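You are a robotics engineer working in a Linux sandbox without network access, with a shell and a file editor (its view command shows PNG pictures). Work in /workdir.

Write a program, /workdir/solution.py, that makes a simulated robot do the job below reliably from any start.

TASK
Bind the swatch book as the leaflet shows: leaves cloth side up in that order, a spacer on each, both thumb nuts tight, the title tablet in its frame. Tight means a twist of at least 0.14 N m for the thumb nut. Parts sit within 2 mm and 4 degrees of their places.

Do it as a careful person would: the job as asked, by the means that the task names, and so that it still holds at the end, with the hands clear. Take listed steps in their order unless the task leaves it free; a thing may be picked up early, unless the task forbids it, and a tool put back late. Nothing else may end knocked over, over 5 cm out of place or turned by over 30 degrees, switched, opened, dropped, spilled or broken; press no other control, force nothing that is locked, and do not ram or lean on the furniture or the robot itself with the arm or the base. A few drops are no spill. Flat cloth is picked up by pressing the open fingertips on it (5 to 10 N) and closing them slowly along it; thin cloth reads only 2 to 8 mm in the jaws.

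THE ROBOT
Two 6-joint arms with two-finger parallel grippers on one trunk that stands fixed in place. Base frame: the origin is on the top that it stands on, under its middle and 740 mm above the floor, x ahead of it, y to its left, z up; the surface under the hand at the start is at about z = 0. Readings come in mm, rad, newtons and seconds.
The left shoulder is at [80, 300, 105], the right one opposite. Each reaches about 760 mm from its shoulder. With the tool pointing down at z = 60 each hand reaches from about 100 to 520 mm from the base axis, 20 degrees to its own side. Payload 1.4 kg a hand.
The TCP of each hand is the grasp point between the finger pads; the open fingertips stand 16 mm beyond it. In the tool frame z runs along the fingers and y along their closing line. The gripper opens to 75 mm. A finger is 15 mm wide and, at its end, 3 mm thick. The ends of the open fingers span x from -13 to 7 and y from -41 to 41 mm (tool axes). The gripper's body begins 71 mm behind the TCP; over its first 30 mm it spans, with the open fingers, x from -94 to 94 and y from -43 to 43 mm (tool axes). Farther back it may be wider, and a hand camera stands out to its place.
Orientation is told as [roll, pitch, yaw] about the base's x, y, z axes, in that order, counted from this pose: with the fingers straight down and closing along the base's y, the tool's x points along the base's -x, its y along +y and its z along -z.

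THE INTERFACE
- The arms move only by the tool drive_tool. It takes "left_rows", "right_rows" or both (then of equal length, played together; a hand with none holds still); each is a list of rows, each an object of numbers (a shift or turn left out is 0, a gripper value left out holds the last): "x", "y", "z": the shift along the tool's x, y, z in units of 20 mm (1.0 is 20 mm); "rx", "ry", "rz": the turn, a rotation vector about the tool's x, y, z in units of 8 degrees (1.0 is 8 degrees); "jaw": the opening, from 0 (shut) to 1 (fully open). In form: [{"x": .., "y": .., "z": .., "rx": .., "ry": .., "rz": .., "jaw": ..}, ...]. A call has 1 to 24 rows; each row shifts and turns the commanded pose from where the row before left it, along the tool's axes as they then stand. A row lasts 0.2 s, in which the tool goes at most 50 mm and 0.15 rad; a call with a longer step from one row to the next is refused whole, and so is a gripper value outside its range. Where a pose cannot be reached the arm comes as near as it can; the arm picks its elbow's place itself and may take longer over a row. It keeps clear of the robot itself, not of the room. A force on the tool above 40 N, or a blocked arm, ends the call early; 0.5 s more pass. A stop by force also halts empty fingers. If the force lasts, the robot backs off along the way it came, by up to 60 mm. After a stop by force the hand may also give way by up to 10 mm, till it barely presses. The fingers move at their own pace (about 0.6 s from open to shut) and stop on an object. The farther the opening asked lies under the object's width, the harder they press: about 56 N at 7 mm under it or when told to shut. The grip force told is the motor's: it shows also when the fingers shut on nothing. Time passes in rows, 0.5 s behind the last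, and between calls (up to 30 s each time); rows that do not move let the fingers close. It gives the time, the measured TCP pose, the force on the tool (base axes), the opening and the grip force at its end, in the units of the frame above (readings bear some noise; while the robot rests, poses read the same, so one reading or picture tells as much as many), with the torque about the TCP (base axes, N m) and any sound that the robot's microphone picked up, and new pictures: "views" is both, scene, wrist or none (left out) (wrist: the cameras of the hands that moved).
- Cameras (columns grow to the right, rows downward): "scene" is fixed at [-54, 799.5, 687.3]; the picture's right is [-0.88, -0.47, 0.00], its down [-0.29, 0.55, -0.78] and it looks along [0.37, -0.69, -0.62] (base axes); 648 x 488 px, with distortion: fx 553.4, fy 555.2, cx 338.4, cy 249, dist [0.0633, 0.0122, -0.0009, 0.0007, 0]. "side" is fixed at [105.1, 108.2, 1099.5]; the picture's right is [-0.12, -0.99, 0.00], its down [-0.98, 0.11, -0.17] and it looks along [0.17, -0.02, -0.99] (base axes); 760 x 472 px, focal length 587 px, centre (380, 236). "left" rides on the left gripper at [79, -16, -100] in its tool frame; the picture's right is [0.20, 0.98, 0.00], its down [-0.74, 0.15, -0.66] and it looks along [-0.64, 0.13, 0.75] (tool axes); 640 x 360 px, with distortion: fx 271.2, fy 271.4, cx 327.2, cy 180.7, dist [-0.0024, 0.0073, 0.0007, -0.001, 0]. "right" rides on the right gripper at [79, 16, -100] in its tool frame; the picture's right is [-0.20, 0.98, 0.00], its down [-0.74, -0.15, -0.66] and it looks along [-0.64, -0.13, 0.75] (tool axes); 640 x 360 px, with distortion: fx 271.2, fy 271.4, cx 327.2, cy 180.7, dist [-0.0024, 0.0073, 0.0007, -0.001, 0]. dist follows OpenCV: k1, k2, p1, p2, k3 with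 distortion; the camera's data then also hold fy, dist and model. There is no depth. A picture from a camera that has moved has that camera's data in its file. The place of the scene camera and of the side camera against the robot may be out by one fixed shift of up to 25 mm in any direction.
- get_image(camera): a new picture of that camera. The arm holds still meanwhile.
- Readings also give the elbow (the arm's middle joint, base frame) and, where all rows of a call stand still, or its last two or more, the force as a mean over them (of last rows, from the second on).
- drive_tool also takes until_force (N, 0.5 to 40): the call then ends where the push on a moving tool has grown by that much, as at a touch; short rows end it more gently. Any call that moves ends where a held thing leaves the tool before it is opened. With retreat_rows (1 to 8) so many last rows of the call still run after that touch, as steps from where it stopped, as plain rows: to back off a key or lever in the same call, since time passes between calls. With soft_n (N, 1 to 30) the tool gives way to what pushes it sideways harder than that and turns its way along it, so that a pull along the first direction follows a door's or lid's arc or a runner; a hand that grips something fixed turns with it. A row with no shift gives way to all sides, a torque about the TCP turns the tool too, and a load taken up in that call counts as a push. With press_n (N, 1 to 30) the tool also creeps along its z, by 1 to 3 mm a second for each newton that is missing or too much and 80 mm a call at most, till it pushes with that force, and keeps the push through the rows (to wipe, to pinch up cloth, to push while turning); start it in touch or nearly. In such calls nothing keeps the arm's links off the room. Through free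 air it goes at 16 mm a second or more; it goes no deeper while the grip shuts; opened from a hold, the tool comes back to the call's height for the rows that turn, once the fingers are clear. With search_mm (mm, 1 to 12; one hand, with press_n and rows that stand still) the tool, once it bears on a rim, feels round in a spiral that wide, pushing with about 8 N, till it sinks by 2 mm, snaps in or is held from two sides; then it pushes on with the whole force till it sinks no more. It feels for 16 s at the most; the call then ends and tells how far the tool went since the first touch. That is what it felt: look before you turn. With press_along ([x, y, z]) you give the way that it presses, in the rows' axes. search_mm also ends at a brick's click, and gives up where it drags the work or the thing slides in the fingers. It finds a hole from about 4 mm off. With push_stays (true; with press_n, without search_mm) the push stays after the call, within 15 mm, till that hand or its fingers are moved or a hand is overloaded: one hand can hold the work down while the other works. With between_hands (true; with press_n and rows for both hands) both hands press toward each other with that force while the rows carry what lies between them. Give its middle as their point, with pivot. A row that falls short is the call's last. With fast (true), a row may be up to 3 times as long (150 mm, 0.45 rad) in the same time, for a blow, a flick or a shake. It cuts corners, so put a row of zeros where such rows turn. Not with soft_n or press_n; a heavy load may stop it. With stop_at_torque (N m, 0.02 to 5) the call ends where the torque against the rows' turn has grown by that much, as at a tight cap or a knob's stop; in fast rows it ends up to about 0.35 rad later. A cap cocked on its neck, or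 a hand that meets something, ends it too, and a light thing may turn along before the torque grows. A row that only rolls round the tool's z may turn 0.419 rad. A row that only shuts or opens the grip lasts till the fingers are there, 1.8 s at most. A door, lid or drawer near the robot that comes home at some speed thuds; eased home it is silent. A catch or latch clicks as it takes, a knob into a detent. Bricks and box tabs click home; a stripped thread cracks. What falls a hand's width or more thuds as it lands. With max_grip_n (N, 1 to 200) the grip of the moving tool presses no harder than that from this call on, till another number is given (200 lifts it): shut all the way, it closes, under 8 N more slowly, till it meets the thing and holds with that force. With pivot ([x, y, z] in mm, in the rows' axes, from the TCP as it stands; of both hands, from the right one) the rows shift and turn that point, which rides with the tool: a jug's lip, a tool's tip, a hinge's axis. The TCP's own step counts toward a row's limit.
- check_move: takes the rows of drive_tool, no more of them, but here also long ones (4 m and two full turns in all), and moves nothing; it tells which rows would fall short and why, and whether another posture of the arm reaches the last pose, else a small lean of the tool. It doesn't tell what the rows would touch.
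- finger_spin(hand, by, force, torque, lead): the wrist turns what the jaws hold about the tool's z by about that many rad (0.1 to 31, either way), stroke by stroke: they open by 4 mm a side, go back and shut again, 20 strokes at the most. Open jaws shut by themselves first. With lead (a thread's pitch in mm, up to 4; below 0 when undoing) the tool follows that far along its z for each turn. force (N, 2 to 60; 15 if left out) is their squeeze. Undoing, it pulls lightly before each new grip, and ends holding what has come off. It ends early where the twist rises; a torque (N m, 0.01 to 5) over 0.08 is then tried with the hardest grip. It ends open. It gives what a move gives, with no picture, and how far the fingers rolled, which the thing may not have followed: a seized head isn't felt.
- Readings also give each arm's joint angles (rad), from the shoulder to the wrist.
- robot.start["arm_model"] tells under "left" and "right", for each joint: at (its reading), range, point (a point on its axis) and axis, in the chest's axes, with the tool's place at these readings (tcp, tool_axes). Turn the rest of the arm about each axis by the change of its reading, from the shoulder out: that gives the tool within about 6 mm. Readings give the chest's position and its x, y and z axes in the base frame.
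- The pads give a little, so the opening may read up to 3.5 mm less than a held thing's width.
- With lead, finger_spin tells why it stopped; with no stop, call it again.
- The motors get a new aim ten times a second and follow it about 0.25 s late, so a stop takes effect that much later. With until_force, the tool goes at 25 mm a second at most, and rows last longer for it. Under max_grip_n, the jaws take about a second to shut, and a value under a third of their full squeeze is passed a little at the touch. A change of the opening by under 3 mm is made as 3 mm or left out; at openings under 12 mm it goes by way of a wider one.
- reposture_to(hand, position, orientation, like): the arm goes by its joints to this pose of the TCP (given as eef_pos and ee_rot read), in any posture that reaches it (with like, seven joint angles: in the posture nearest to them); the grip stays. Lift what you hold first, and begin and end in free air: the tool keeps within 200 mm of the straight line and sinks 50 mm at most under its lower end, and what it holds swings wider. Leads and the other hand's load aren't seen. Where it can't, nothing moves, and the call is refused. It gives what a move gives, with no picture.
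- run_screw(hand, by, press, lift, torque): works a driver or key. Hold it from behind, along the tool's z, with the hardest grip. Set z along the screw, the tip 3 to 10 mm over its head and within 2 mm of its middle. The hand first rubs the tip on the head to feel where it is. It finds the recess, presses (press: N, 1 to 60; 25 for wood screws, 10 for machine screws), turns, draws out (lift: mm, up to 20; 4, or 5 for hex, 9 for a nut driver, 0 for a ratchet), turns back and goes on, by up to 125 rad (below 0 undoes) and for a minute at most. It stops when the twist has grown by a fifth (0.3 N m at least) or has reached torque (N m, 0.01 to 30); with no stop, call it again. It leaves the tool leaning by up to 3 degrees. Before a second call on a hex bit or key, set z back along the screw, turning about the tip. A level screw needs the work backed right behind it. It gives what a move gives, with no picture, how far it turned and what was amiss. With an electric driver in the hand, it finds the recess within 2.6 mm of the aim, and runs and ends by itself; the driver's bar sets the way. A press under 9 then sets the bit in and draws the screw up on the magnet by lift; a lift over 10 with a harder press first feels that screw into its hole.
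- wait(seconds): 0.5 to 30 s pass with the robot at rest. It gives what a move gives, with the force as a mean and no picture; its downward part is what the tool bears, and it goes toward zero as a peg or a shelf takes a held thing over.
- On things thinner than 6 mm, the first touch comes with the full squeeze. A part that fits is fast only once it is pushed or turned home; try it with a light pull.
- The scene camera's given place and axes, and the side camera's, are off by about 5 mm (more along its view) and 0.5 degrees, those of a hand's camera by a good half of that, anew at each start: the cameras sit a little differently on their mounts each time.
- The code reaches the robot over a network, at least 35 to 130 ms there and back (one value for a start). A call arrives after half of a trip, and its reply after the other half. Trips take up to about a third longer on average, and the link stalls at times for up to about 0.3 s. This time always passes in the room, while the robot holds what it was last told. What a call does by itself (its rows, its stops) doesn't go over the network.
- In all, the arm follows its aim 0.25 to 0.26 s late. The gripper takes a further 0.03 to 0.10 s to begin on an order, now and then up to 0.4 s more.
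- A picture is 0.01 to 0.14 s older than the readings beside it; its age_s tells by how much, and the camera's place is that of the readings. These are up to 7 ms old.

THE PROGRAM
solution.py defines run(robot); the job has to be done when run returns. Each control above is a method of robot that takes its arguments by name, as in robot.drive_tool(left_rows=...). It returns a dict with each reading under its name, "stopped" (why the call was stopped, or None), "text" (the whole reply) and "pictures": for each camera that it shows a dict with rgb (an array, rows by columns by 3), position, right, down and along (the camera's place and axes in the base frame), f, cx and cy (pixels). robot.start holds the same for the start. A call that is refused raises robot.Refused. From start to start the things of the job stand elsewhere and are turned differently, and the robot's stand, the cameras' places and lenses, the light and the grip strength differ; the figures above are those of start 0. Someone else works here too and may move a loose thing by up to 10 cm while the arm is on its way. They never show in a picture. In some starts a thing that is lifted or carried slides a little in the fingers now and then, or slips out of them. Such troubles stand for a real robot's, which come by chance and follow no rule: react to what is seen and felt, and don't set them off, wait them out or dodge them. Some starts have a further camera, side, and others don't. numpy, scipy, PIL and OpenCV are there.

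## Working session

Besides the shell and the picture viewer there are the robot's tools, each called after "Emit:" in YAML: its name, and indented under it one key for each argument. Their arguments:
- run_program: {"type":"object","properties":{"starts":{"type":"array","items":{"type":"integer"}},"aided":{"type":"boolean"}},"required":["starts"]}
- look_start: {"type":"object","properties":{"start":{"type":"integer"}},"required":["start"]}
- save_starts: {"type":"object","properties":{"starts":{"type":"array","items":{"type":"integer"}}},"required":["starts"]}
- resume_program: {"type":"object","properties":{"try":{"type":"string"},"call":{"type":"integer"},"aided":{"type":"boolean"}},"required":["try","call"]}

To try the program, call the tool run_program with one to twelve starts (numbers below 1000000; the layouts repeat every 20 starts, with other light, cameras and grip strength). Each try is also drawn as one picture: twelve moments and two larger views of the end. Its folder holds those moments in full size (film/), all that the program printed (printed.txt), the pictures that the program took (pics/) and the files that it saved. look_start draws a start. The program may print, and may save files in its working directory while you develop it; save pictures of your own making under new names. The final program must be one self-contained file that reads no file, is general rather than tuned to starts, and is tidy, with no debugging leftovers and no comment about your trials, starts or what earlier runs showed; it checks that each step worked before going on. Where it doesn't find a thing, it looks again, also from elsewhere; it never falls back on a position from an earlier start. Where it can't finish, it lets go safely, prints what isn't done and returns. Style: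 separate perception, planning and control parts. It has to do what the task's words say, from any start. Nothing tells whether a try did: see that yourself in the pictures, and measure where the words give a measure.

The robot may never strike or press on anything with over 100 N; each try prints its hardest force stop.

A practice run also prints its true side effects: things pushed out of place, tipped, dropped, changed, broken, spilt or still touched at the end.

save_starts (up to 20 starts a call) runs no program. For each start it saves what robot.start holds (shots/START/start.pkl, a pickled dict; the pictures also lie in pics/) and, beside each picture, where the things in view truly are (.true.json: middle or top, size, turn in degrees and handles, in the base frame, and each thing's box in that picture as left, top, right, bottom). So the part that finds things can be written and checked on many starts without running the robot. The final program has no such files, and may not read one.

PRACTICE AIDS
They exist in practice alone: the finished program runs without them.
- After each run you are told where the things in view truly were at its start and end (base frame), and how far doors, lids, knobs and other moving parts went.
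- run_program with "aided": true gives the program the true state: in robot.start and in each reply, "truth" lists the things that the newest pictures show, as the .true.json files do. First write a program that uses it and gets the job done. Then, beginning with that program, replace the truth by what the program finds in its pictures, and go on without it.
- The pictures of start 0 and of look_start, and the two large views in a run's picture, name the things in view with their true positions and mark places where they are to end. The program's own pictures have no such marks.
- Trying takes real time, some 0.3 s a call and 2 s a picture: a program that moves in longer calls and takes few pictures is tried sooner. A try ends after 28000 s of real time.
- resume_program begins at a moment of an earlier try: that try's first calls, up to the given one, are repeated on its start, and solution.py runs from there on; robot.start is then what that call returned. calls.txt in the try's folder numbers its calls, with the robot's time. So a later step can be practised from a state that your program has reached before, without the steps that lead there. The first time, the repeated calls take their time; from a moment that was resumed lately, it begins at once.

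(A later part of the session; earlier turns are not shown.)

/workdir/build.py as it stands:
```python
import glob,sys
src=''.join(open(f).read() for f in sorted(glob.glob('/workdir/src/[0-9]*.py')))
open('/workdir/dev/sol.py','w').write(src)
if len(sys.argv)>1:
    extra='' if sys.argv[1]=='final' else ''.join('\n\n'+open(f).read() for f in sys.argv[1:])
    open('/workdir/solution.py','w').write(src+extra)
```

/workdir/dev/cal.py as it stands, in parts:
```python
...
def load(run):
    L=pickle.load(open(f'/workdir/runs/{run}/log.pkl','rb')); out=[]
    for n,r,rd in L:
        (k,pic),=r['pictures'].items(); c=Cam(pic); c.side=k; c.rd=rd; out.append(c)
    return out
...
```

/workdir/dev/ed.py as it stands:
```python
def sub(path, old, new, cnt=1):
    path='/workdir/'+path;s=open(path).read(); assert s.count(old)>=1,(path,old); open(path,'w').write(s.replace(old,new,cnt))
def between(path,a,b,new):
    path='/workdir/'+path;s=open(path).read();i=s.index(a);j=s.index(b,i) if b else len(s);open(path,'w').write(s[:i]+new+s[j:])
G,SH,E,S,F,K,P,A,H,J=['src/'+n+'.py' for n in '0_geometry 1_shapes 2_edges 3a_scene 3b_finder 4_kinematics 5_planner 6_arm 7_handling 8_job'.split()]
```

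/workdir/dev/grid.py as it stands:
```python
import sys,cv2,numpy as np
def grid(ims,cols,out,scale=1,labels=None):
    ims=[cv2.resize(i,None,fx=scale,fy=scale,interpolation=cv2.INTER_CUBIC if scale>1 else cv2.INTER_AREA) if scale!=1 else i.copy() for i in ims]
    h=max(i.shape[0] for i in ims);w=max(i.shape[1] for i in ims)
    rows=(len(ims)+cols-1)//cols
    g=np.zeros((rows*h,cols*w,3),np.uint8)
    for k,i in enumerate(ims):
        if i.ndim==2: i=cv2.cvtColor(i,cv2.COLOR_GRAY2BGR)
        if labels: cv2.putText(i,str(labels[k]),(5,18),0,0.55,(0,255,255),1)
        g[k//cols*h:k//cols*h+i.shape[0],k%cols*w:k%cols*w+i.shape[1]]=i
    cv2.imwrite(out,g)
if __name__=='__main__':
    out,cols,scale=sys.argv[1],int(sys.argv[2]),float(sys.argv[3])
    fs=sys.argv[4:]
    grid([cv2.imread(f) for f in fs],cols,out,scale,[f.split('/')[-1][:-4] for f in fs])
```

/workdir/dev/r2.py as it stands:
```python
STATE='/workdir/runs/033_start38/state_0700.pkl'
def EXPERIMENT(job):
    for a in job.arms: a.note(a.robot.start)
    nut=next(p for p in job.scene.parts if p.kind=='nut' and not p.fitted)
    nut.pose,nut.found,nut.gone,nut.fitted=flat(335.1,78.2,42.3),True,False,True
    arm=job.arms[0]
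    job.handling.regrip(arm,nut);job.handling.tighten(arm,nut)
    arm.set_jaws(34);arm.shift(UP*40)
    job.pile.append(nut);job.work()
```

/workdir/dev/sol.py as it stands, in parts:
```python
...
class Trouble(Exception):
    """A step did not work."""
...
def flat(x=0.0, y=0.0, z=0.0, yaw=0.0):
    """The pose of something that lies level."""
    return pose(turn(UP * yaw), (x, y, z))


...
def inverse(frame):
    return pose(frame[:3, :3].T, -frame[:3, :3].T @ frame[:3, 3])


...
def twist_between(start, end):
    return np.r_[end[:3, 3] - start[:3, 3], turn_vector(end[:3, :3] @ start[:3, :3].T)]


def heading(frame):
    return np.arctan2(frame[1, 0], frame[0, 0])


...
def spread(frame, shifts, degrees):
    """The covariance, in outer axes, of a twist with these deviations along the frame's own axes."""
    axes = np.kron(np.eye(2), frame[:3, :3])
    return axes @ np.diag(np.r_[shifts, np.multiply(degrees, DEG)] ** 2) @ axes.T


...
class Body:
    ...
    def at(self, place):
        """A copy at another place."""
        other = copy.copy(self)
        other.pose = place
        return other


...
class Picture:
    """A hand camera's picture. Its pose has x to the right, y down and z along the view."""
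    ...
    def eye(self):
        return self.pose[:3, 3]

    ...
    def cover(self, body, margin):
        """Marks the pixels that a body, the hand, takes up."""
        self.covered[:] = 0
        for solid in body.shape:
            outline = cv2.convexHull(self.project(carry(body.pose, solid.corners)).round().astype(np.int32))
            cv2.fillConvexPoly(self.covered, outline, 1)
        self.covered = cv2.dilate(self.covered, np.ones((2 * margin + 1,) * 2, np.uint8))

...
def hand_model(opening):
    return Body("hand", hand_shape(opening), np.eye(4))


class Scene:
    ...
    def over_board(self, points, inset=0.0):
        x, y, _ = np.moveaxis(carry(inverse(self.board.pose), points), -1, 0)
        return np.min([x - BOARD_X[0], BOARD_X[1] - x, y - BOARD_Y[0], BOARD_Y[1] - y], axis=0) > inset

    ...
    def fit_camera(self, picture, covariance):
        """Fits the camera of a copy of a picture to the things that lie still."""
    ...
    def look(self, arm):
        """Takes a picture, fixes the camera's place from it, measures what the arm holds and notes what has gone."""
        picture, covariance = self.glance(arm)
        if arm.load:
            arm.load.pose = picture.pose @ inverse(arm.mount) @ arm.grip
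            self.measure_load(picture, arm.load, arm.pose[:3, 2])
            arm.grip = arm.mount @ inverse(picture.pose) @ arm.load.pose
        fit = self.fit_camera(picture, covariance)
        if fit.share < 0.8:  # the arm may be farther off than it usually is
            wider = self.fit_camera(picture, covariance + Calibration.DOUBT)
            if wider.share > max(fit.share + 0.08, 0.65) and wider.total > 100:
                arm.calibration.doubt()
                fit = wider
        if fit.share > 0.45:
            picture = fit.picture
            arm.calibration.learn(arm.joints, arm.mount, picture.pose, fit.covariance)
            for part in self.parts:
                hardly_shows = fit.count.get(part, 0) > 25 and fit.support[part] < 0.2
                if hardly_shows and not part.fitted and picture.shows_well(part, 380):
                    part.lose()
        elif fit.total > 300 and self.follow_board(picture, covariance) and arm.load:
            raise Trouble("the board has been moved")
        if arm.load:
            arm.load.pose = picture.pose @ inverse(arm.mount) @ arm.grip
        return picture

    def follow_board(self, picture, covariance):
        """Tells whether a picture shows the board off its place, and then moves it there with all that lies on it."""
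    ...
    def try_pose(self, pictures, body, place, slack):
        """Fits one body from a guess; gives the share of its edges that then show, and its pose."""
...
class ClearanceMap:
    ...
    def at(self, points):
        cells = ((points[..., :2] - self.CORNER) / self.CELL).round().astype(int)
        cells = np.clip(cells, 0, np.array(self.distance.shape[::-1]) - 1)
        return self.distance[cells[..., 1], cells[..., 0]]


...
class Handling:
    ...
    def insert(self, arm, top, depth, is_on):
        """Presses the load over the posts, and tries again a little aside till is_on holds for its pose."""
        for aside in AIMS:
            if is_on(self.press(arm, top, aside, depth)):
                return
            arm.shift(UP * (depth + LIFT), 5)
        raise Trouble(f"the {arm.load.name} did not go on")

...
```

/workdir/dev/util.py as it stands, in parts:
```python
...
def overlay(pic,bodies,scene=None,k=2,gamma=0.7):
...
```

```bash
cd /workdir && for f in runs/0{32,33}_*/log.txt; do case $f in *033_start108*|*033_start38*) continue;; esac; grep -H -A1 "DOUBT" $f | cut -c1-150; done | head -40; sed -n 78,108p src/3a_scene.py
```

```text
runs/032_start34/log.txt:  DOUBT 0.71
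runs/032_start34/log.txt-  look 868 r [ 200. -396.  163.] innov [ 0.9  4.4  3.6 -0.4  0.2 -0.1] n139 0.94 t0.5 F [3.2, -1.2, 3.0]
--
runs/032_start34/log.txt:  DOUBT 0.72
runs/032_start34/log.txt-  look 910 r [ 198. -396.  164.] innov [ 0.8  3.6  3.6 -0.4  0.2 -0.1] n147 0.89 t0.3 F [2.2, -0.2, 1.4]
runs/033_start104/log.txt:  DOUBT 0.77
runs/033_start104/log.txt-  look 419 l [227.  -0.  35.] innov [-1.2 -0.2  0.2 -0.  -0.1 -0.1] n268 0.91 t0.7 F [0.1, 0.4, 0.6]
--
runs/033_start104/log.txt:  DOUBT 0.69
runs/033_start104/log.txt-  look 813 r [344. -11.  98.] innov [-0.9  0.4 -1.4 -0.1  1.3  0.2] n685 0.78 t2.9 F [3.4, 3.1, 0.6]
runs/033_start106/log.txt:  DOUBT 0.77
runs/033_start106/log.txt-  look 51 r [ 479. -273.   66.] innov [-0.9 -6.6 -2.   0.5 -0.1  0. ] n620 0.87 t1.4 F [1.1, -0.5, 0.8]
runs/033_start112/log.txt:  DOUBT 0.73
runs/033_start112/log.txt-  look 770 l [333.  76.  69.] innov [-0.5 -0.2  0.5 -0.  -0.   0. ] n982 0.81 t2.5 F [0.9, -1.0, 1.7]
runs/033_start115/log.txt:  DOUBT 0.52
runs/033_start115/log.txt-  look 620 l [388.  17.  41.] innov [ 0.5  1.  -0.3 -0.   0.   0.1] n815 0.73 t3.0 F [0.3, -0.5, 0.9]
--
runs/033_start115/log.txt:  DOUBT 0.56
runs/033_start115/log.txt-  look 624 l [381.  18.  40.] innov [-4.1 -0.1 -0.9  0.   0.3 -0.1] n716 0.65 t2.6 F [-0.7, 0.5, -1.1]
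--
runs/033_start115/log.txt:  DOUBT 0.64
runs/033_start115/log.txt-  look 753 l [331.  46.  69.] innov [-0.2 -0.1  0.5 -0.1 -0.1 -0. ] n325 0.81 t1.5 F [-2.3, 3.5, -0.8]
runs/033_start116/log.txt:  DOUBT 0.76
runs/033_start116/log.txt-  look 200 r [ 431. -357.   45.] innov [-4.6  2.5  3.9  0.  -0.1  0.2] n126 0.84 t0.9 F [4.3, 0.0, -0.7]
runs/033_start34/log.txt:  DOUBT 0.44
runs/033_start34/log.txt-  look 49 l [452.  84.  92.] innov [-6.8  3.2 -0.3 -0.2  0.1  0.5] n562 0.78 t1.2 F [-10.5, 5.0, -3.4]
--
runs/033_start34/log.txt:  DOUBT 0.76
runs/033_start34/log.txt-  look 484 l [222. -74.  34.] innov [-0.7 -0.5 -0.6  0.1  0.1  0. ] n623 0.85 t1.7 F [-0.6, 1.5, -1.7]
        poses = {body: body.pose for body in self.bodies}
        landmarks = [body for body in poses if not body.held]
        fit = Fit([copy.copy(picture)], covariance, landmarks, self.bodies)
        fit.search_camera(landmarks)
        if np.trace(covariance[:3, :3]) > 25 or np.trace(covariance[3:, 3:]) > DEG ** 2:
            fit.search_camera(landmarks, 0.3)
        fit.refine()
        for body, place in poses.items():
            body.pose = place
        return fit

    def look(self, arm):
        """Takes a picture, fixes the camera's place from it, measures what the arm holds and notes what has gone."""
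        picture, covariance = self.glance(arm)
        if arm.load:
            arm.load.pose = picture.pose @ inverse(arm.mount) @ arm.grip
            self.measure_load(picture, arm.load, arm.pose[:3, 2])
            arm.grip = arm.mount @ inverse(picture.pose) @ arm.load.pose
        fit = self.fit_camera(picture, covariance)
        if fit.share < 0.8:  # the arm may be farther off than it usually is
            wider = self.fit_camera(picture, covariance + Calibration.DOUBT)
            if wider.share > max(fit.share + 0.08, 0.65) and wider.total > 100:
                arm.calibration.doubt()
                fit = wider
        if fit.share > 0.45:
            picture = fit.picture
            arm.calibration.learn(arm.joints, arm.mount, picture.pose, fit.covariance)
            for part in self.parts:
                hardly_shows = fit.count.get(part, 0) > 25 and fit.support[part] < 0.2
                if hardly_shows and not part.fitted and picture.shows_well(part, 380):
                    part.lose()
```

```bash
cd /workdir && cat > dev/e41.py <<'EOF'
from ed import *
sub(S,'''        elif fit.total > 300 and self.follow_board(picture, covariance) and arm.load:
            raise Trouble("the board has been moved")
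''','')
sub(S,'''        if fit.share < 0.8:  # the arm''','''        if fit.share < 0.35 and fit.total > 300 and self.follow_board(picture, covariance):
            if arm.load:
                raise Trouble("the board has been moved")
            fit = self.fit_camera(picture, covariance)
        if fit.share < 0.8:  # the arm''')
EOF
cd dev && python e41.py && cd .. && python build.py dev/logproxy.py dev/r2.py
```

```text
(no output)
```

Emit:
resume_program:
  try: "033_start38"
  call: 767
  aided: true

```text
start 38: the program ran to its end; ended at 1230 s after 10 calls; force stops 0; side effects: sw front is still touched; picture: runs/039_start38/film.png
truly, at the start (base frame, mm): red swatch leaf middle [410.0, -265.0, 17.0], turned 0.0 degrees; card spacer middle [255.0, 420.0, 16.0], turned -90.0 degrees; yellow swatch leaf middle [410.0, 255.0, 17.0], turned 0.0 degrees; card spacer middle [255.0, 310.0, 16.0], turned -90.0 degrees; green swatch leaf middle [410.0, -355.0, 17.0], turned 0.0 degrees; card spacer middle [255.0, 200.0, 16.0], turned -90.0 degrees; blue swatch leaf middle [410.0, 435.0, 17.0], turned 0.0 degrees; card spacer middle [255.0, -230.0, 16.0], turned -90.0 degrees; purple swatch leaf middle [410.0, 345.0, 17.0], turned 0.0 degrees; card spacer middle [255.0, -340.0, 16.0], turned -90.0 degrees; front cover middle [412.0, -175.0, 18.0], turned 0.0 degrees; title tablet middle [455.0, 120.0, 17.0], turned -90.0 degrees; thumb nut middle [453.0, -114.0, 13.0], turned -173.0 degrees; thumb nut middle [480.0, -38.0, 13.0], turned 86.0 degrees; binding board middle [370.0, 40.0, 7.0], turned -90.0 degrees; back cover middle [330.0, 38.0, 28.0], turned -90.0 degrees
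truly, at the end (base frame, mm): red swatch leaf middle [299.0, 29.0, 13.0], turned -88.0 degrees; card spacer middle [297.0, 86.0, 25.0], turned -88.0 degrees; yellow swatch leaf middle [299.0, 29.0, 18.0], turned -88.0 degrees; card spacer middle [298.0, 86.0, 14.0], turned -87.0 degrees; green swatch leaf middle [300.0, 29.0, 24.0], turned -87.0 degrees; card spacer middle [298.0, 86.0, 19.0], turned -88.0 degrees; blue swatch leaf middle [300.0, 29.0, 29.0], turned -87.0 degrees; card spacer middle [297.0, 86.0, 30.0], turned -88.0 degrees; purple swatch leaf middle [300.0, 29.0, 35.0], turned -87.0 degrees; card spacer middle [297.0, 86.0, 36.0], turned -87.0 degrees; front cover middle [300.0, 27.0, 41.0], turned -87.0 degrees; title tablet middle [422.0, 115.0, 17.0], turned -88.0 degrees; thumb nut middle [298.0, 62.0, 53.0], turned 22.0 degrees; thumb nut middle [296.0, 110.0, 49.0], turned -64.0 degrees; back cover middle [300.0, 27.0, 28.0], turned -88.0 degrees; binding board middle [340.0, 31.0, 7.0], turned -88.0 degrees
Traceback (most recent call last):
END 710 t 1229.6 cpu 31
```

```bash
cd /workdir && cut -c1-170 runs/039_start38/log.txt | grep -v "twist\|jaws" | head -60
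```

```text
      roll 703 0.06 2.03->1.96 True [324.3  75.9  84.3] F [-1.3, 2.1, -1.1] T 0.04
  FOLLOW 704 False [0. 0. 0. 0. 0. 0.]
  look 704 l [324.  76.  84.] innov [-0.1  0.6  0.   0.1  0.1  0. ] n447 0.21 t30.6 F [-1.3, 2.1, -1.1]
Traceback (most recent call last):
  File "solution.py", line 2252, in run
    job=resume(robot,STATE);EXPERIMENT(job) if 'EXPERIMENT' in globals() else job.work()
                            ~~~~~~~~~~^^^^^
  File "solution.py", line 2270, in EXPERIMENT
    job.handling.regrip(arm,nut);job.handling.tighten(arm,nut)
    ~~~~~~~~~~~~~~~~~~~^^^^^^^^^
  File "solution.py", line 1898, in regrip
    raise Lost(nut, "has come off its post")
sol.Lost: the nut has come off its post
END 710 t 1229.6 cpu 31
```

```bash
cd /workdir && ls runs/039_start38/pics; cat dev/v2.py; cat > dev/y1.py <<'EOF'
import sys,pickle,json,glob,time
sys.path.insert(0,'/workdir/dev')
import sol
from sol import *
from PIL import Image
np.set_printoptions(precision=2,suppress=True,linewidth=200)
n,by,job=pickle.load(open('/workdir/runs/033_start38/state_0700.pkl','rb'))
sc=job.scene
nut=next(p for p in sc.parts if p.kind=='nut' and not p.fitted)
nut.pose,nut.found,nut.gone,nut.fitted=flat(335.1,78.2,42.3),True,False,True
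d=pickle.load(open('/workdir/runs/039_start38/data.pkl','rb'))[0]
f=sorted(glob.glob('/workdir/runs/039_start38/pics/*left.png'))[-1]
data=json.load(open(f[:-4]+'.json'));data['rgb']=np.array(Image.open(f).convert('RGB'))
pic=Picture(data,d['pose']);pic.cover(hand_model(round(d['opening'])).at(d['pose']@inverse(d['mount'])),3)
cov=spread(np.eye(4),(1,1,1),(.3,.3,.3))
trial=copy.copy(pic)
for shift in [(0,0),(20,0),(20,20),(40,0),(40,20),(30,10),(25,5)]:
    trial.pose=flat(*shift)@pic.pose
    fit=sc.fit_camera(trial,cov+spread(np.eye(4),(8,8,0),(0,0,2)))
    print(shift,fit.total,'%.2f'%fit.share,twist_between(pic.pose,fit.picture.pose)*[1,1,1,57,57,57],{b.name:(int(fit.count[b]),round(float(fit.support[b]),2)) for b in fit.bodies if fit.count[b]>20})
EOF
python build.py; OMP_NUM_THREADS=1 python dev/y1.py; cp $(ls runs/039_start38/pics/*left.png | tail -1) /tmp/a.png
```

```text
827_left.json
827_left.png
from util import *
D=load_run(sys.argv[1]);ims=[]
for n in map(int,sys.argv[2:]):
    d=D[n];pic,sc=restore(d);im=overlay(pic,sc.bodies);cv2.putText(im,str(n),(2,14),0,.5,(0,0,255));ims.append(cv2.resize(im,(960,540)))
ims+=[np.zeros_like(ims[0])]*(-len(ims)%2)
cv2.imwrite('/tmp/a.png',np.vstack([np.hstack(ims[k:k+2]) for k in range(0,len(ims),2)]))
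(0, 0) 402 0.47 [19.    3.81  1.9  -0.26 -0.07 -1.2 ] {'board': (124, 0.87), 'front cover': (202, 0.24), 'tablet': (42, 0.36), 'nut': (34, 0.47)}
(20, 0) 413 0.53 [17.8   4.98  1.7  -0.26 -0.28 -1.18] {'board': (128, 0.85), 'front cover': (208, 0.27), 'tablet': (45, 0.91), 'nut': (32, 0.44)}
(20, 20) 413 0.53 [18.25  4.22  1.8  -0.27 -0.2  -1.19] {'board': (126, 0.86), 'front cover': (208, 0.26), 'tablet': (43, 0.79), 'nut': (36, 0.56)}
(40, 0) 415 0.46 [19.36  3.91  1.96 -0.27 -0.01 -1.19] {'board': (125, 0.86), 'front cover': (214, 0.24), 'tablet': (42, 0.33), 'nut': (34, 0.5)}
(40, 20) 413 0.47 [19.42  6.69  1.98 -0.27  0.   -1.19] {'board': (125, 0.88), 'front cover': (208, 0.25), 'tablet': (43, 0.51), 'nut': (37, 0.27)}
(30, 10) 414 0.49 [18.77  6.65  1.87 -0.27 -0.11 -1.19] {'board': (125, 0.88), 'front cover': (207, 0.25), 'tablet': (43, 0.51), 'nut': (39, 0.46)}
(25, 5) 414 0.55 [17.92  6.73  1.73 -0.26 -0.26 -1.18] {'board': (128, 0.88), 'front cover': (201, 0.27), 'tablet': (44, 0.91), 'nut': (41, 0.54)}
```

View /tmp/a.png

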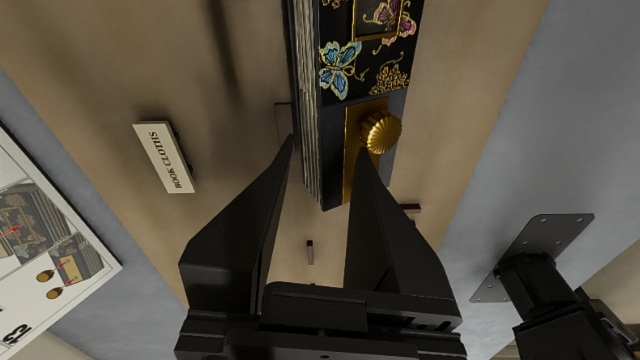

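Emit:
resume_program:
  try: "033_start38"
  call: 770
  aided: true

```text
start 38: the program ran to its end; ended at 1231 s after 10 calls; force stops 0; side effects: sw nut0 is still touched; picture: runs/040_start38/film.png
truly, at the start (base frame, mm): red swatch leaf middle [410.0, -265.0, 17.0], turned 0.0 degrees; card spacer middle [255.0, 420.0, 16.0], turned -90.0 degrees; yellow swatch leaf middle [410.0, 255.0, 17.0], turned 0.0 degrees; card spacer middle [255.0, 310.0, 16.0], turned -90.0 degrees; green swatch leaf middle [410.0, -355.0, 17.0], turned 0.0 degrees; card spacer middle [255.0, 200.0, 16.0], turned -90.0 degrees; blue swatch leaf middle [410.0, 435.0, 17.0], turned 0.0 degrees; card spacer middle [255.0, -230.0, 16.0], turned -90.0 degrees; purple swatch leaf middle [410.0, 345.0, 17.0], turned 0.0 degrees; card spacer middle [255.0, -340.0, 16.0], turned -90.0 degrees; front cover middle [412.0, -175.0, 18.0], turned 0.0 degrees; title tablet middle [455.0, 120.0, 17.0], turned -90.0 degrees; thumb nut middle [453.0, -114.0, 13.0], turned -173.0 degrees; thumb nut middle [480.0, -38.0, 13.0], turned 86.0 degrees; binding board middle [370.0, 40.0, 7.0], turned -90.0 degrees; back cover middle [330.0, 38.0, 28.0], turned -90.0 degrees
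truly, at the end (base frame, mm): red swatch leaf middle [304.0, 32.0, 13.0], turned -89.0 degrees; card spacer middle [303.0, 89.0, 25.0], turned -88.0 degrees; yellow swatch leaf middle [304.0, 32.0, 18.0], turned -88.0 degrees; card spacer middle [303.0, 89.0, 14.0], turned -87.0 degrees; green swatch leaf middle [305.0, 32.0, 24.0], turned -87.0 degrees; card spacer middle [303.0, 89.0, 19.0], turned -88.0 degrees; blue swatch leaf middle [305.0, 32.0, 29.0], turned -87.0 degrees; card spacer middle [303.0, 89.0, 30.0], turned -88.0 degrees; purple swatch leaf middle [305.0, 31.0, 34.0], turned -87.0 degrees; card spacer middle [302.0, 88.0, 36.0], turned -87.0 degrees; front cover middle [305.0, 29.0, 41.0], turned -88.0 degrees; title tablet middle [426.0, 117.0, 17.0], turned -88.0 degrees; thumb nut middle [303.0, 65.0, 53.0], turned -27.0 degrees; thumb nut middle [302.0, 113.0, 49.0], turned -64.0 degrees; back cover middle [305.0, 30.0, 28.0], turned -88.0 degrees; binding board middle [344.0, 34.0, 7.0], turned -88.0 degrees
Traceback (most recent call last):
END 710 t 1231.4 cpu 28
```

```bash
cd /workdir && cut -c1-170 runs/040_start38/log.txt | grep -v "twist\|jaws" | head -50
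```

```text
      roll 703 0.06 2.02->1.97 True [317.7  74.4 124.5] F [-5.6, 2.9, -3.3] T 0.07
  FOLLOW 704 False [0. 0. 0. 0. 0. 0.]
  look 704 l [317.  75. 125.] innov [-0.3  0.2  0.9  0.1  0.2 -0.1] n397 0.09 t27.5 F [-5.6, 2.9, -3.3]
Traceback (most recent call last):
  File "solution.py", line 2252, in run
    job=resume(robot,STATE);EXPERIMENT(job) if 'EXPERIMENT' in globals() else job.work()
                            ~~~~~~~~~~^^^^^
  File "solution.py", line 2270, in EXPERIMENT
    job.handling.regrip(arm,nut);job.handling.tighten(arm,nut)
    ~~~~~~~~~~~~~~~~~~~^^^^^^^^^
  File "solution.py", line 1898, in regrip
    raise Lost(nut, "has come off its post")
sol.Lost: the nut has come off its post
END 710 t 1231.4 cpu 28
```

```bash
cd /workdir && sed -i 's/039_start38/040_start38/g' dev/y1.py && cat >> dev/y1.py <<'EOF'
from util import overlay
cv2.imwrite('/tmp/a.png',cv2.resize(overlay(fit.picture,sc.bodies),(1280,720)))
print([(b.name,b.slack) for b in sc.bodies])
EOF
OMP_NUM_THREADS=1 python dev/y1.py
```

```text
(0, 0) 405 0.66 [23.4   7.54  0.48 -0.15 -0.73 -2.01] {'board': (134, 0.99), 'front cover': (195, 0.38), 'tablet': (39, 0.67), 'nut': (37, 1.0)}
(20, 0) 411 0.65 [23.64  7.57  0.51 -0.15 -0.69 -2.  ] {'board': (134, 0.98), 'front cover': (199, 0.38), 'tablet': (41, 0.61), 'nut': (37, 1.0)}
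(20, 20) 411 0.64 [23.5   7.59  0.51 -0.16 -0.71 -2.01] {'board': (137, 0.97), 'front cover': (196, 0.37), 'tablet': (41, 0.56), 'nut': (37, 1.0)}
(40, 0) 410 0.65 [23.92  7.5   0.55 -0.15 -0.65 -2.  ] {'board': (134, 0.97), 'front cover': (200, 0.38), 'tablet': (39, 0.62), 'nut': (37, 1.0)}
(40, 20) 410 0.65 [23.9   7.56  0.56 -0.16 -0.65 -2.  ] {'board': (134, 0.97), 'front cover': (200, 0.37), 'tablet': (39, 0.62), 'nut': (37, 1.0)}
(30, 10) 410 0.65 [23.78  7.53  0.54 -0.15 -0.67 -2.  ] {'board': (134, 0.98), 'front cover': (200, 0.38), 'tablet': (39, 0.62), 'nut': (37, 1.0)}
(25, 5) 409 0.65 [23.71  7.53  0.52 -0.15 -0.68 -2.  ] {'board': (135, 0.96), 'front cover': (197, 0.38), 'tablet': (40, 0.62), 'nut': (37, 1.0)}
[('board', None), ('back cover', ((0.3, 0.3, 0.05), (0.05, 0.05, 0.15))), ('red leaf', ((1.0, 1.0, 0.15), (0.15, 0.15, 0.5))), ('yellow leaf', ((1.0, 1.0, 0.15), (0.15, 0.15, 0.5))), ('green leaf', ((1.0, 1.0, 0.15), (0.15, 0.15, 0.5))), ('blue leaf', ((1.0, 1.0, 0.15), (0.15, 0.15, 0.5))), ('purple leaf', ((1.0, 1.0, 0.15), (0.15, 0.15, 0.5))), ('front cover', ((1.0, 1.0, 0.15), (0.15, 0.15, 0.5))), ('spacer', ((1.0, 1.0, 0.15), (0.15, 0.15, 0.5))), ('spacer', ((1.0, 1.0, 0.15), (0.15, 0.15, 0.5))), ('spacer', ((1.0, 1.0, 0.15), (0.15, 0.15, 0.5))), ('spacer', ((1.0, 1.0, 0.15), (0.15, 0.15, 0.5))), ('spacer', ((1.0, 1.0, 0.15), (0.15, 0.15, 0.5))), ('tablet', ((1.0, 1.0, 0.15), (0.15, 0.15, 0.5))), ('nut', ((1.0, 1.0, 0.15), (0.15, 0.15, 0.5))), ('nut', ((1.0, 1.0, 0.15), (0.15, 0.15, 0.5)))]
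```

View /tmp/a.png

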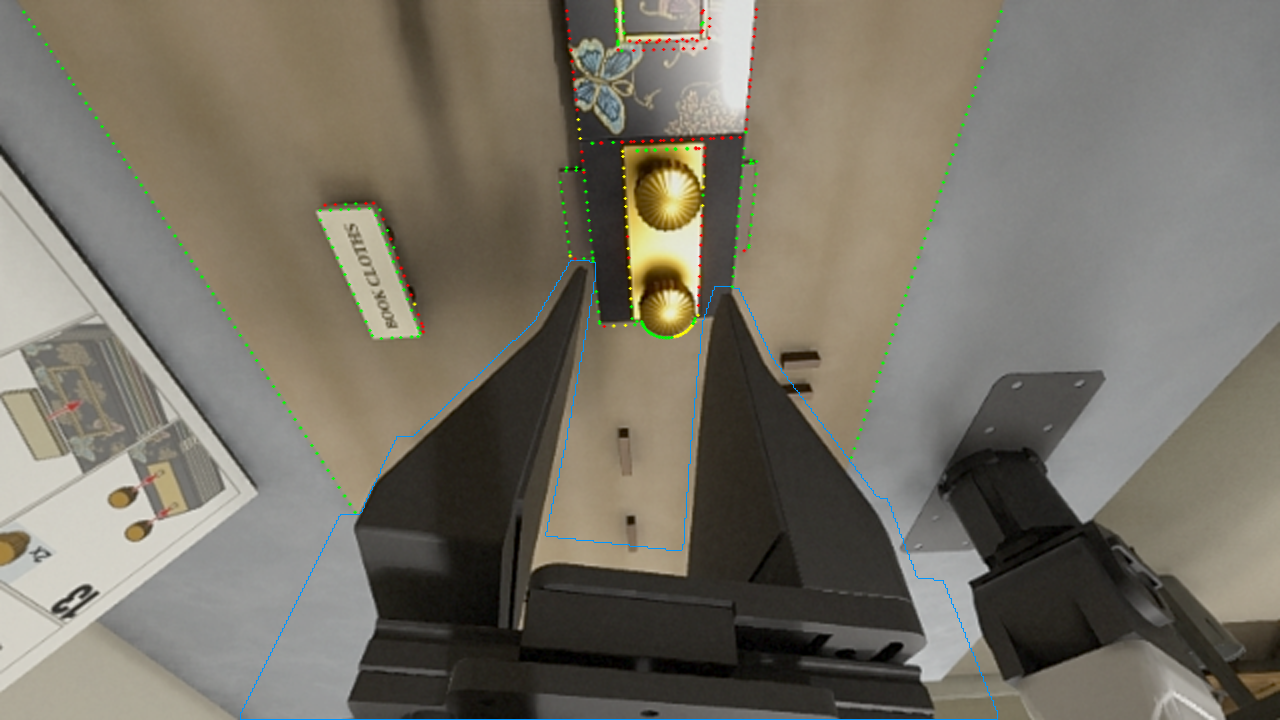

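```bash
cd /workdir && cat > dev/e42.py <<'EOF'
from ed import *
between(S,'    def follow_board(self','    def try_pose(self','''    def follow_board(self, picture, covariance):
        """Tells whether a picture shows the board off its place, and then moves it there with all that lies on it."""
        trial, fits = copy.copy(picture), []
        for shift in itertools.product(range(-90, 91, 30), repeat=2):
            trial.pose = flat(*shift) @ picture.pose
            fits.append(self.fit_camera(trial, covariance + spread(np.eye(4), (10, 10, 0), (0, 0, 2))))
        fit = max(fits, key=lambda other: other.share * (other.total > 300))
        if fit.share < 0.58 or fit.total <= 300:
            return False
        place = picture.pose @ inverse(fit.picture.pose) @ self.board.pose
        motion = flat(*place[:2, 3], 0, heading(place)) @ inverse(self.board.pose)
        risers = [body for body in self.fixtures if body.name == "riser"]
        for body in [body for body in self.bodies + risers if self.over_board(body.centre)]:
            body.pose = motion @ body.pose
        return True

''')
EOF
cd dev && python e42.py && cd .. && python build.py dev/logproxy.py dev/r2.py
```

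```text
(no output)
```

Emit:
resume_program:
  try: "033_start38"
  call: 770
  aided: true

```text
start 38: the program ran to its end; ended at 1418 s after 141 calls; force stops 0; side effects: none; picture: runs/041_start38/film.png
truly, at the start (base frame, mm): red swatch leaf middle [410.0, -265.0, 17.0], turned 0.0 degrees; card spacer middle [255.0, 420.0, 16.0], turned -90.0 degrees; yellow swatch leaf middle [410.0, 255.0, 17.0], turned 0.0 degrees; card spacer middle [255.0, 310.0, 16.0], turned -90.0 degrees; green swatch leaf middle [410.0, -355.0, 17.0], turned 0.0 degrees; card spacer middle [255.0, 200.0, 16.0], turned -90.0 degrees; blue swatch leaf middle [410.0, 435.0, 17.0], turned 0.0 degrees; card spacer middle [255.0, -230.0, 16.0], turned -90.0 degrees; purple swatch leaf middle [410.0, 345.0, 17.0], turned 0.0 degrees; card spacer middle [255.0, -340.0, 16.0], turned -90.0 degrees; front cover middle [412.0, -175.0, 18.0], turned 0.0 degrees; title tablet middle [455.0, 120.0, 17.0], turned -90.0 degrees; thumb nut middle [453.0, -114.0, 13.0], turned -173.0 degrees; thumb nut middle [480.0, -38.0, 13.0], turned 86.0 degrees; binding board middle [370.0, 40.0, 7.0], turned -90.0 degrees; back cover middle [330.0, 38.0, 28.0], turned -90.0 degrees
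truly, at the end (base frame, mm): red swatch leaf middle [304.0, 32.0, 13.0], turned -89.0 degrees; yellow swatch leaf middle [304.0, 32.0, 18.0], turned -89.0 degrees; green swatch leaf middle [305.0, 32.0, 24.0], turned -88.0 degrees; front cover middle [305.0, 30.0, 41.0], turned -88.0 degrees; title tablet middle [306.0, -13.0, 44.0], turned -88.0 degrees; thumb nut middle [303.0, 65.0, 49.0], turned 42.0 degrees; thumb nut middle [302.0, 113.0, 49.0], turned -64.0 degrees; back cover middle [304.0, 30.0, 28.0], turned -88.0 degrees; binding board middle [344.0, 34.0, 7.0], turned -88.0 degrees
A thumb nut is tight at 0.21 N m.
The leaflet's order is red, yellow, green, blue, purple.
The book is bound.
END 841 t 1418.1 cpu 36
```

```bash
cd /workdir && cut -c1-150 runs/041_start38/log.txt | grep -v "twist\|jaws" | head -50
```

```text
      roll 703 0.06 2.02->1.97 True [317.7  74.4 124.3] F [-1.1, 0.4, -1.2] T 0.03
  FOLLOW 704 True [-29.79  -7.57   0.     0.     0.     2.07]
  look 704 l [317.  75. 125.] innov [-1.1  0.7  0.8 -0.1 -0.4  0. ] n396 0.10 t25.4 F [-1.1, 0.4, -1.2]
      roll 710 4.28 2.03->-2.01 True [306.3  68.1  62.7] F [3.2, -4.2, 4.0] T 0.12
  look 717 l [306.  71.  85.] innov [-0.9  0.6 -0.   0.  -0.  -0. ] n446 0.80 t0.4 F [1.4, 1.1, 0.4]
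      roll 721 4.27 2.02->-2.01 True [306.6  68.7  61.7] F [2.6, -4.6, 3.0] T 0.1
  look 728 l [306.  72.  84.] innov [-0.6  0.4  0.2  0.2 -0.1  0.1] n442 0.79 t1.0 F [-3.7, 3.7, -2.6]
      roll 733 4.27 2.02->-2.01 True [306.1  67.7  62.5] F [3.5, -4.0, 1.0] T 0.1
  look 740 l [306.  71.  84.] innov [-0.2  0.9 -0.1  0.2  0.1  0.2] n447 0.79 t1.0 F [6.4, -3.0, 1.5]
      roll 746 4.27 2.02->-2.02 True [306.2  68.3  63.6] F [2.8, -3.9, 2.2] T 0.1
  look 753 l [305.  72.  86.] innov [-0.5  0.9 -0.   0.2 -0.1  0.2] n439 0.80 t0.5 F [7.4, -3.5, 2.1]
      roll 756 4.27 2.02->-2.01 True [305.9  67.6  63.8] F [-2.2, 4.7, 0.6] T -0.04
  look 763 l [307.  70.  86.] innov [-1.4 -0.5  0.1  0.2  0.  -0.2] n447 0.78 t1.0 F [4.9, -4.1, 0.7]
      roll 769 4.26 2.01->-1.09 False [307.1  67.6  64.5] F [0.5, 1.1, 0.5] T -0.07
  look 773 l [307.  70.  89.] innov [-0.5  0.4  0.1  0.1  0.1  0.1] n427 0.80 t0.4 F [5.9, -2.9, 1.9]
      roll 778 0.12 1.95->1.85 True [306.4  70.2  63.1] F [-1.4, 0.8, 0.5] T 0.1
      roll 782 0.10 1.85->1.75 True [307.2  69.6  63.1] F [-5.5, 4.2, -0.4] T 0.26
      roll 786 0.04 1.75->1.72 True [307.9  70.6  62.9] F [-3.7, 2.1, 0.3] T 0.35
      roll 790 0.04 1.71->1.68 True [307.6  70.2  63.3] F [-2.2, 1.8, 0.1] T 0.29
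      roll 794 0.04 1.67->1.65 True [307.4  69.9  63.3] F [0.8, -0.7, 0.5] T 0.25
      roll 798 0.04 1.64->1.61 True [307.6  70.1  63.3] F [0.0, -0.6, 0.5] T 0.3
A thumb nut is tight at 0.21 N m.
The leaflet's order is red, yellow, green, blue, purple.
803 #### next tablet t 1361.3 cpu 31
803 == pick left tablet t 1361.3 [428.9 121.7  14.    0.    0.  -87.6] tool [ 428.9  121.7   31.  -180.     0.    92.4]
  look 808 l [428. 122.  71.] innov [-1.7 -0.3 -0.2  0.   0.1 -0.1] n1250 0.91 t0.7 F [5.7, -3.8, 1.9]
      measure tablet 0.96 [429.1 122.6  14.    0.    0.  -87.5] d [ 0.2  0.9 -0.   0.  -0.   0.1] ERR [29.3 -2.3 -0.5] yaw -90.0/-88.0 tilt 0.0/0
  look 810 l [429. 122.  45.] innov [-0.4 -0.2 -0.  -0.1 -0.   0. ] n1330 0.86 t0.8 F [-0.9, -0.8, 1.0]
      measure tablet 1.00 [429.2 122.6  14.    0.    0.  -87.3] d [ 0.1  0.  -0.   0.  -0.   0.2] ERR [29.4 -2.3 -0.5] yaw -89.8/-88.0 tilt 0.0/0
  look 816 l [430. 124.  46.] innov [ 0.2 -0.5 -0.1 -0.1  0.1 -0. ] n1228 0.88 t0.7 F [-1.8, 0.8, -1.9]
      load 1.00 [429.4 123.6  29.   -0.4   0.3 -87.2] dgrip [-0.2  0.   0.4 -0.1 -0.1 -0.1]  ERR [29.6 -3.3 -0.5] yaw -89.7/-88.0 tilt 0.5/1
816 == seat left tablet t 1380.0 [309.8  -6.8  41.5   0.    0.  -87.5] 
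  look 819 l [309.  -7.  87.] innov [-0.8 -0.1 -1.2  0.2 -0.3  0. ] n309 0.90 t0.4 F [-5.1, 8.8, -2.3]
      load 1.00 [309.4  -6.7  69.7   0.4   0.1 -87.2] dgrip [-0.1  0.   0.3 -0.1  0.   0. ]  ERR [24.   1.7  0.2] yaw -89.7/-87.0 tilt 0.4/0
  look 822 l [310.  -7.  67.] innov [-1.1 -0.  -0.9  0.1  0.2 -0.1] n337 0.88 t0.4 F [3.5, -7.1, 2.1]
      load 0.98 [309.3  -7.7  49.6   0.   -0.2 -87.5] dgrip [-0.1  0.1  0.1 -0.1 -0.2 -0. ]  ERR [24.9  1.7  0.1] yaw -90.0/-88.0 tilt 0.2/0
      measure front cover 0.80 [305.3  92.9  37.4  -0.    0.  -87.2] d [-0.1 -0.8  0.2  0.   0.   0.3] ERR [25.5  1.4  0. ] yaw -89.7/-88.0 tilt 0.0/0
      home_in 826 tries 4 [ 0.06 -0.18 -0.78 -0.07  0.17 -0.05]
  look 827 l [310.  -8.  63.] innov [ 0.1 -0.2  0.1 -0.1  0.1  0.1] n329 0.89 t0.4 F [-0.3, 0.6, -0.9]
      load 1.00 [310.2  -8.   46.   -0.2  -0.2 -87.2] dgrip [-0.1  0.   0.1 -0.1 -0.1 -0.1]  ERR [24.8  1.3 -0.5] yaw -89.6/-88.0 tilt 0.3/1
      measure front cover 0.84 [305.2  92.7  37.5  -0.    0.1 -87.3] d [-0.1 -0.2  0.1  0.  -0.  -0. ] ERR [25.4  1.2  0.1] yaw -89.8/-88.0 tilt 0.1/0
      home_in 831 tries 4 [ 0.07  0.18  0.26  0.02 -0.03  0.12]
  look 836 r [318.  10. 102.] innov [-2.9 -0.1 -0.6 -0.2 -0.  -0.1] n559 0.76 t1.0 F [2.7, 3.5, 0.7]
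  look 838 r [328.  -7.  99.] innov [-1.6  0.9 -0.   0.1  0.   0. ] n753 0.84 t0.4 F [-3.8, -2.9, -3.0]
  look 840 r [322. -24.  98.] innov [-1.2  0.3  1.1  0.1 -0.1  0.1] n775 0.82 t0.5 F [-6.0, -6.3, -2.2]
      measure tablet 0.85 [309.8  -8.9  42.4   0.1  -0.  -87.9] d [-0.1 -1.   0.7 -0.1 -0.1 -0.6] ERR [24.3  1.5  0.9] yaw -90.4/-88.0 tilt 0.1/0
      SEATED 840 True [-0.14 -1.03  0.72 -0.07 -0.08 -0.64] [([305.0, 30.0, 41.0], -88.0, 0), ([306.0, -13.0, 44.0], -88.0, 0)]
The book is bound.
END 841 t 1418.1 cpu 36
```

```bash
cd /workdir && python build.py dev/logproxy.py
```

```text
(no output)
```

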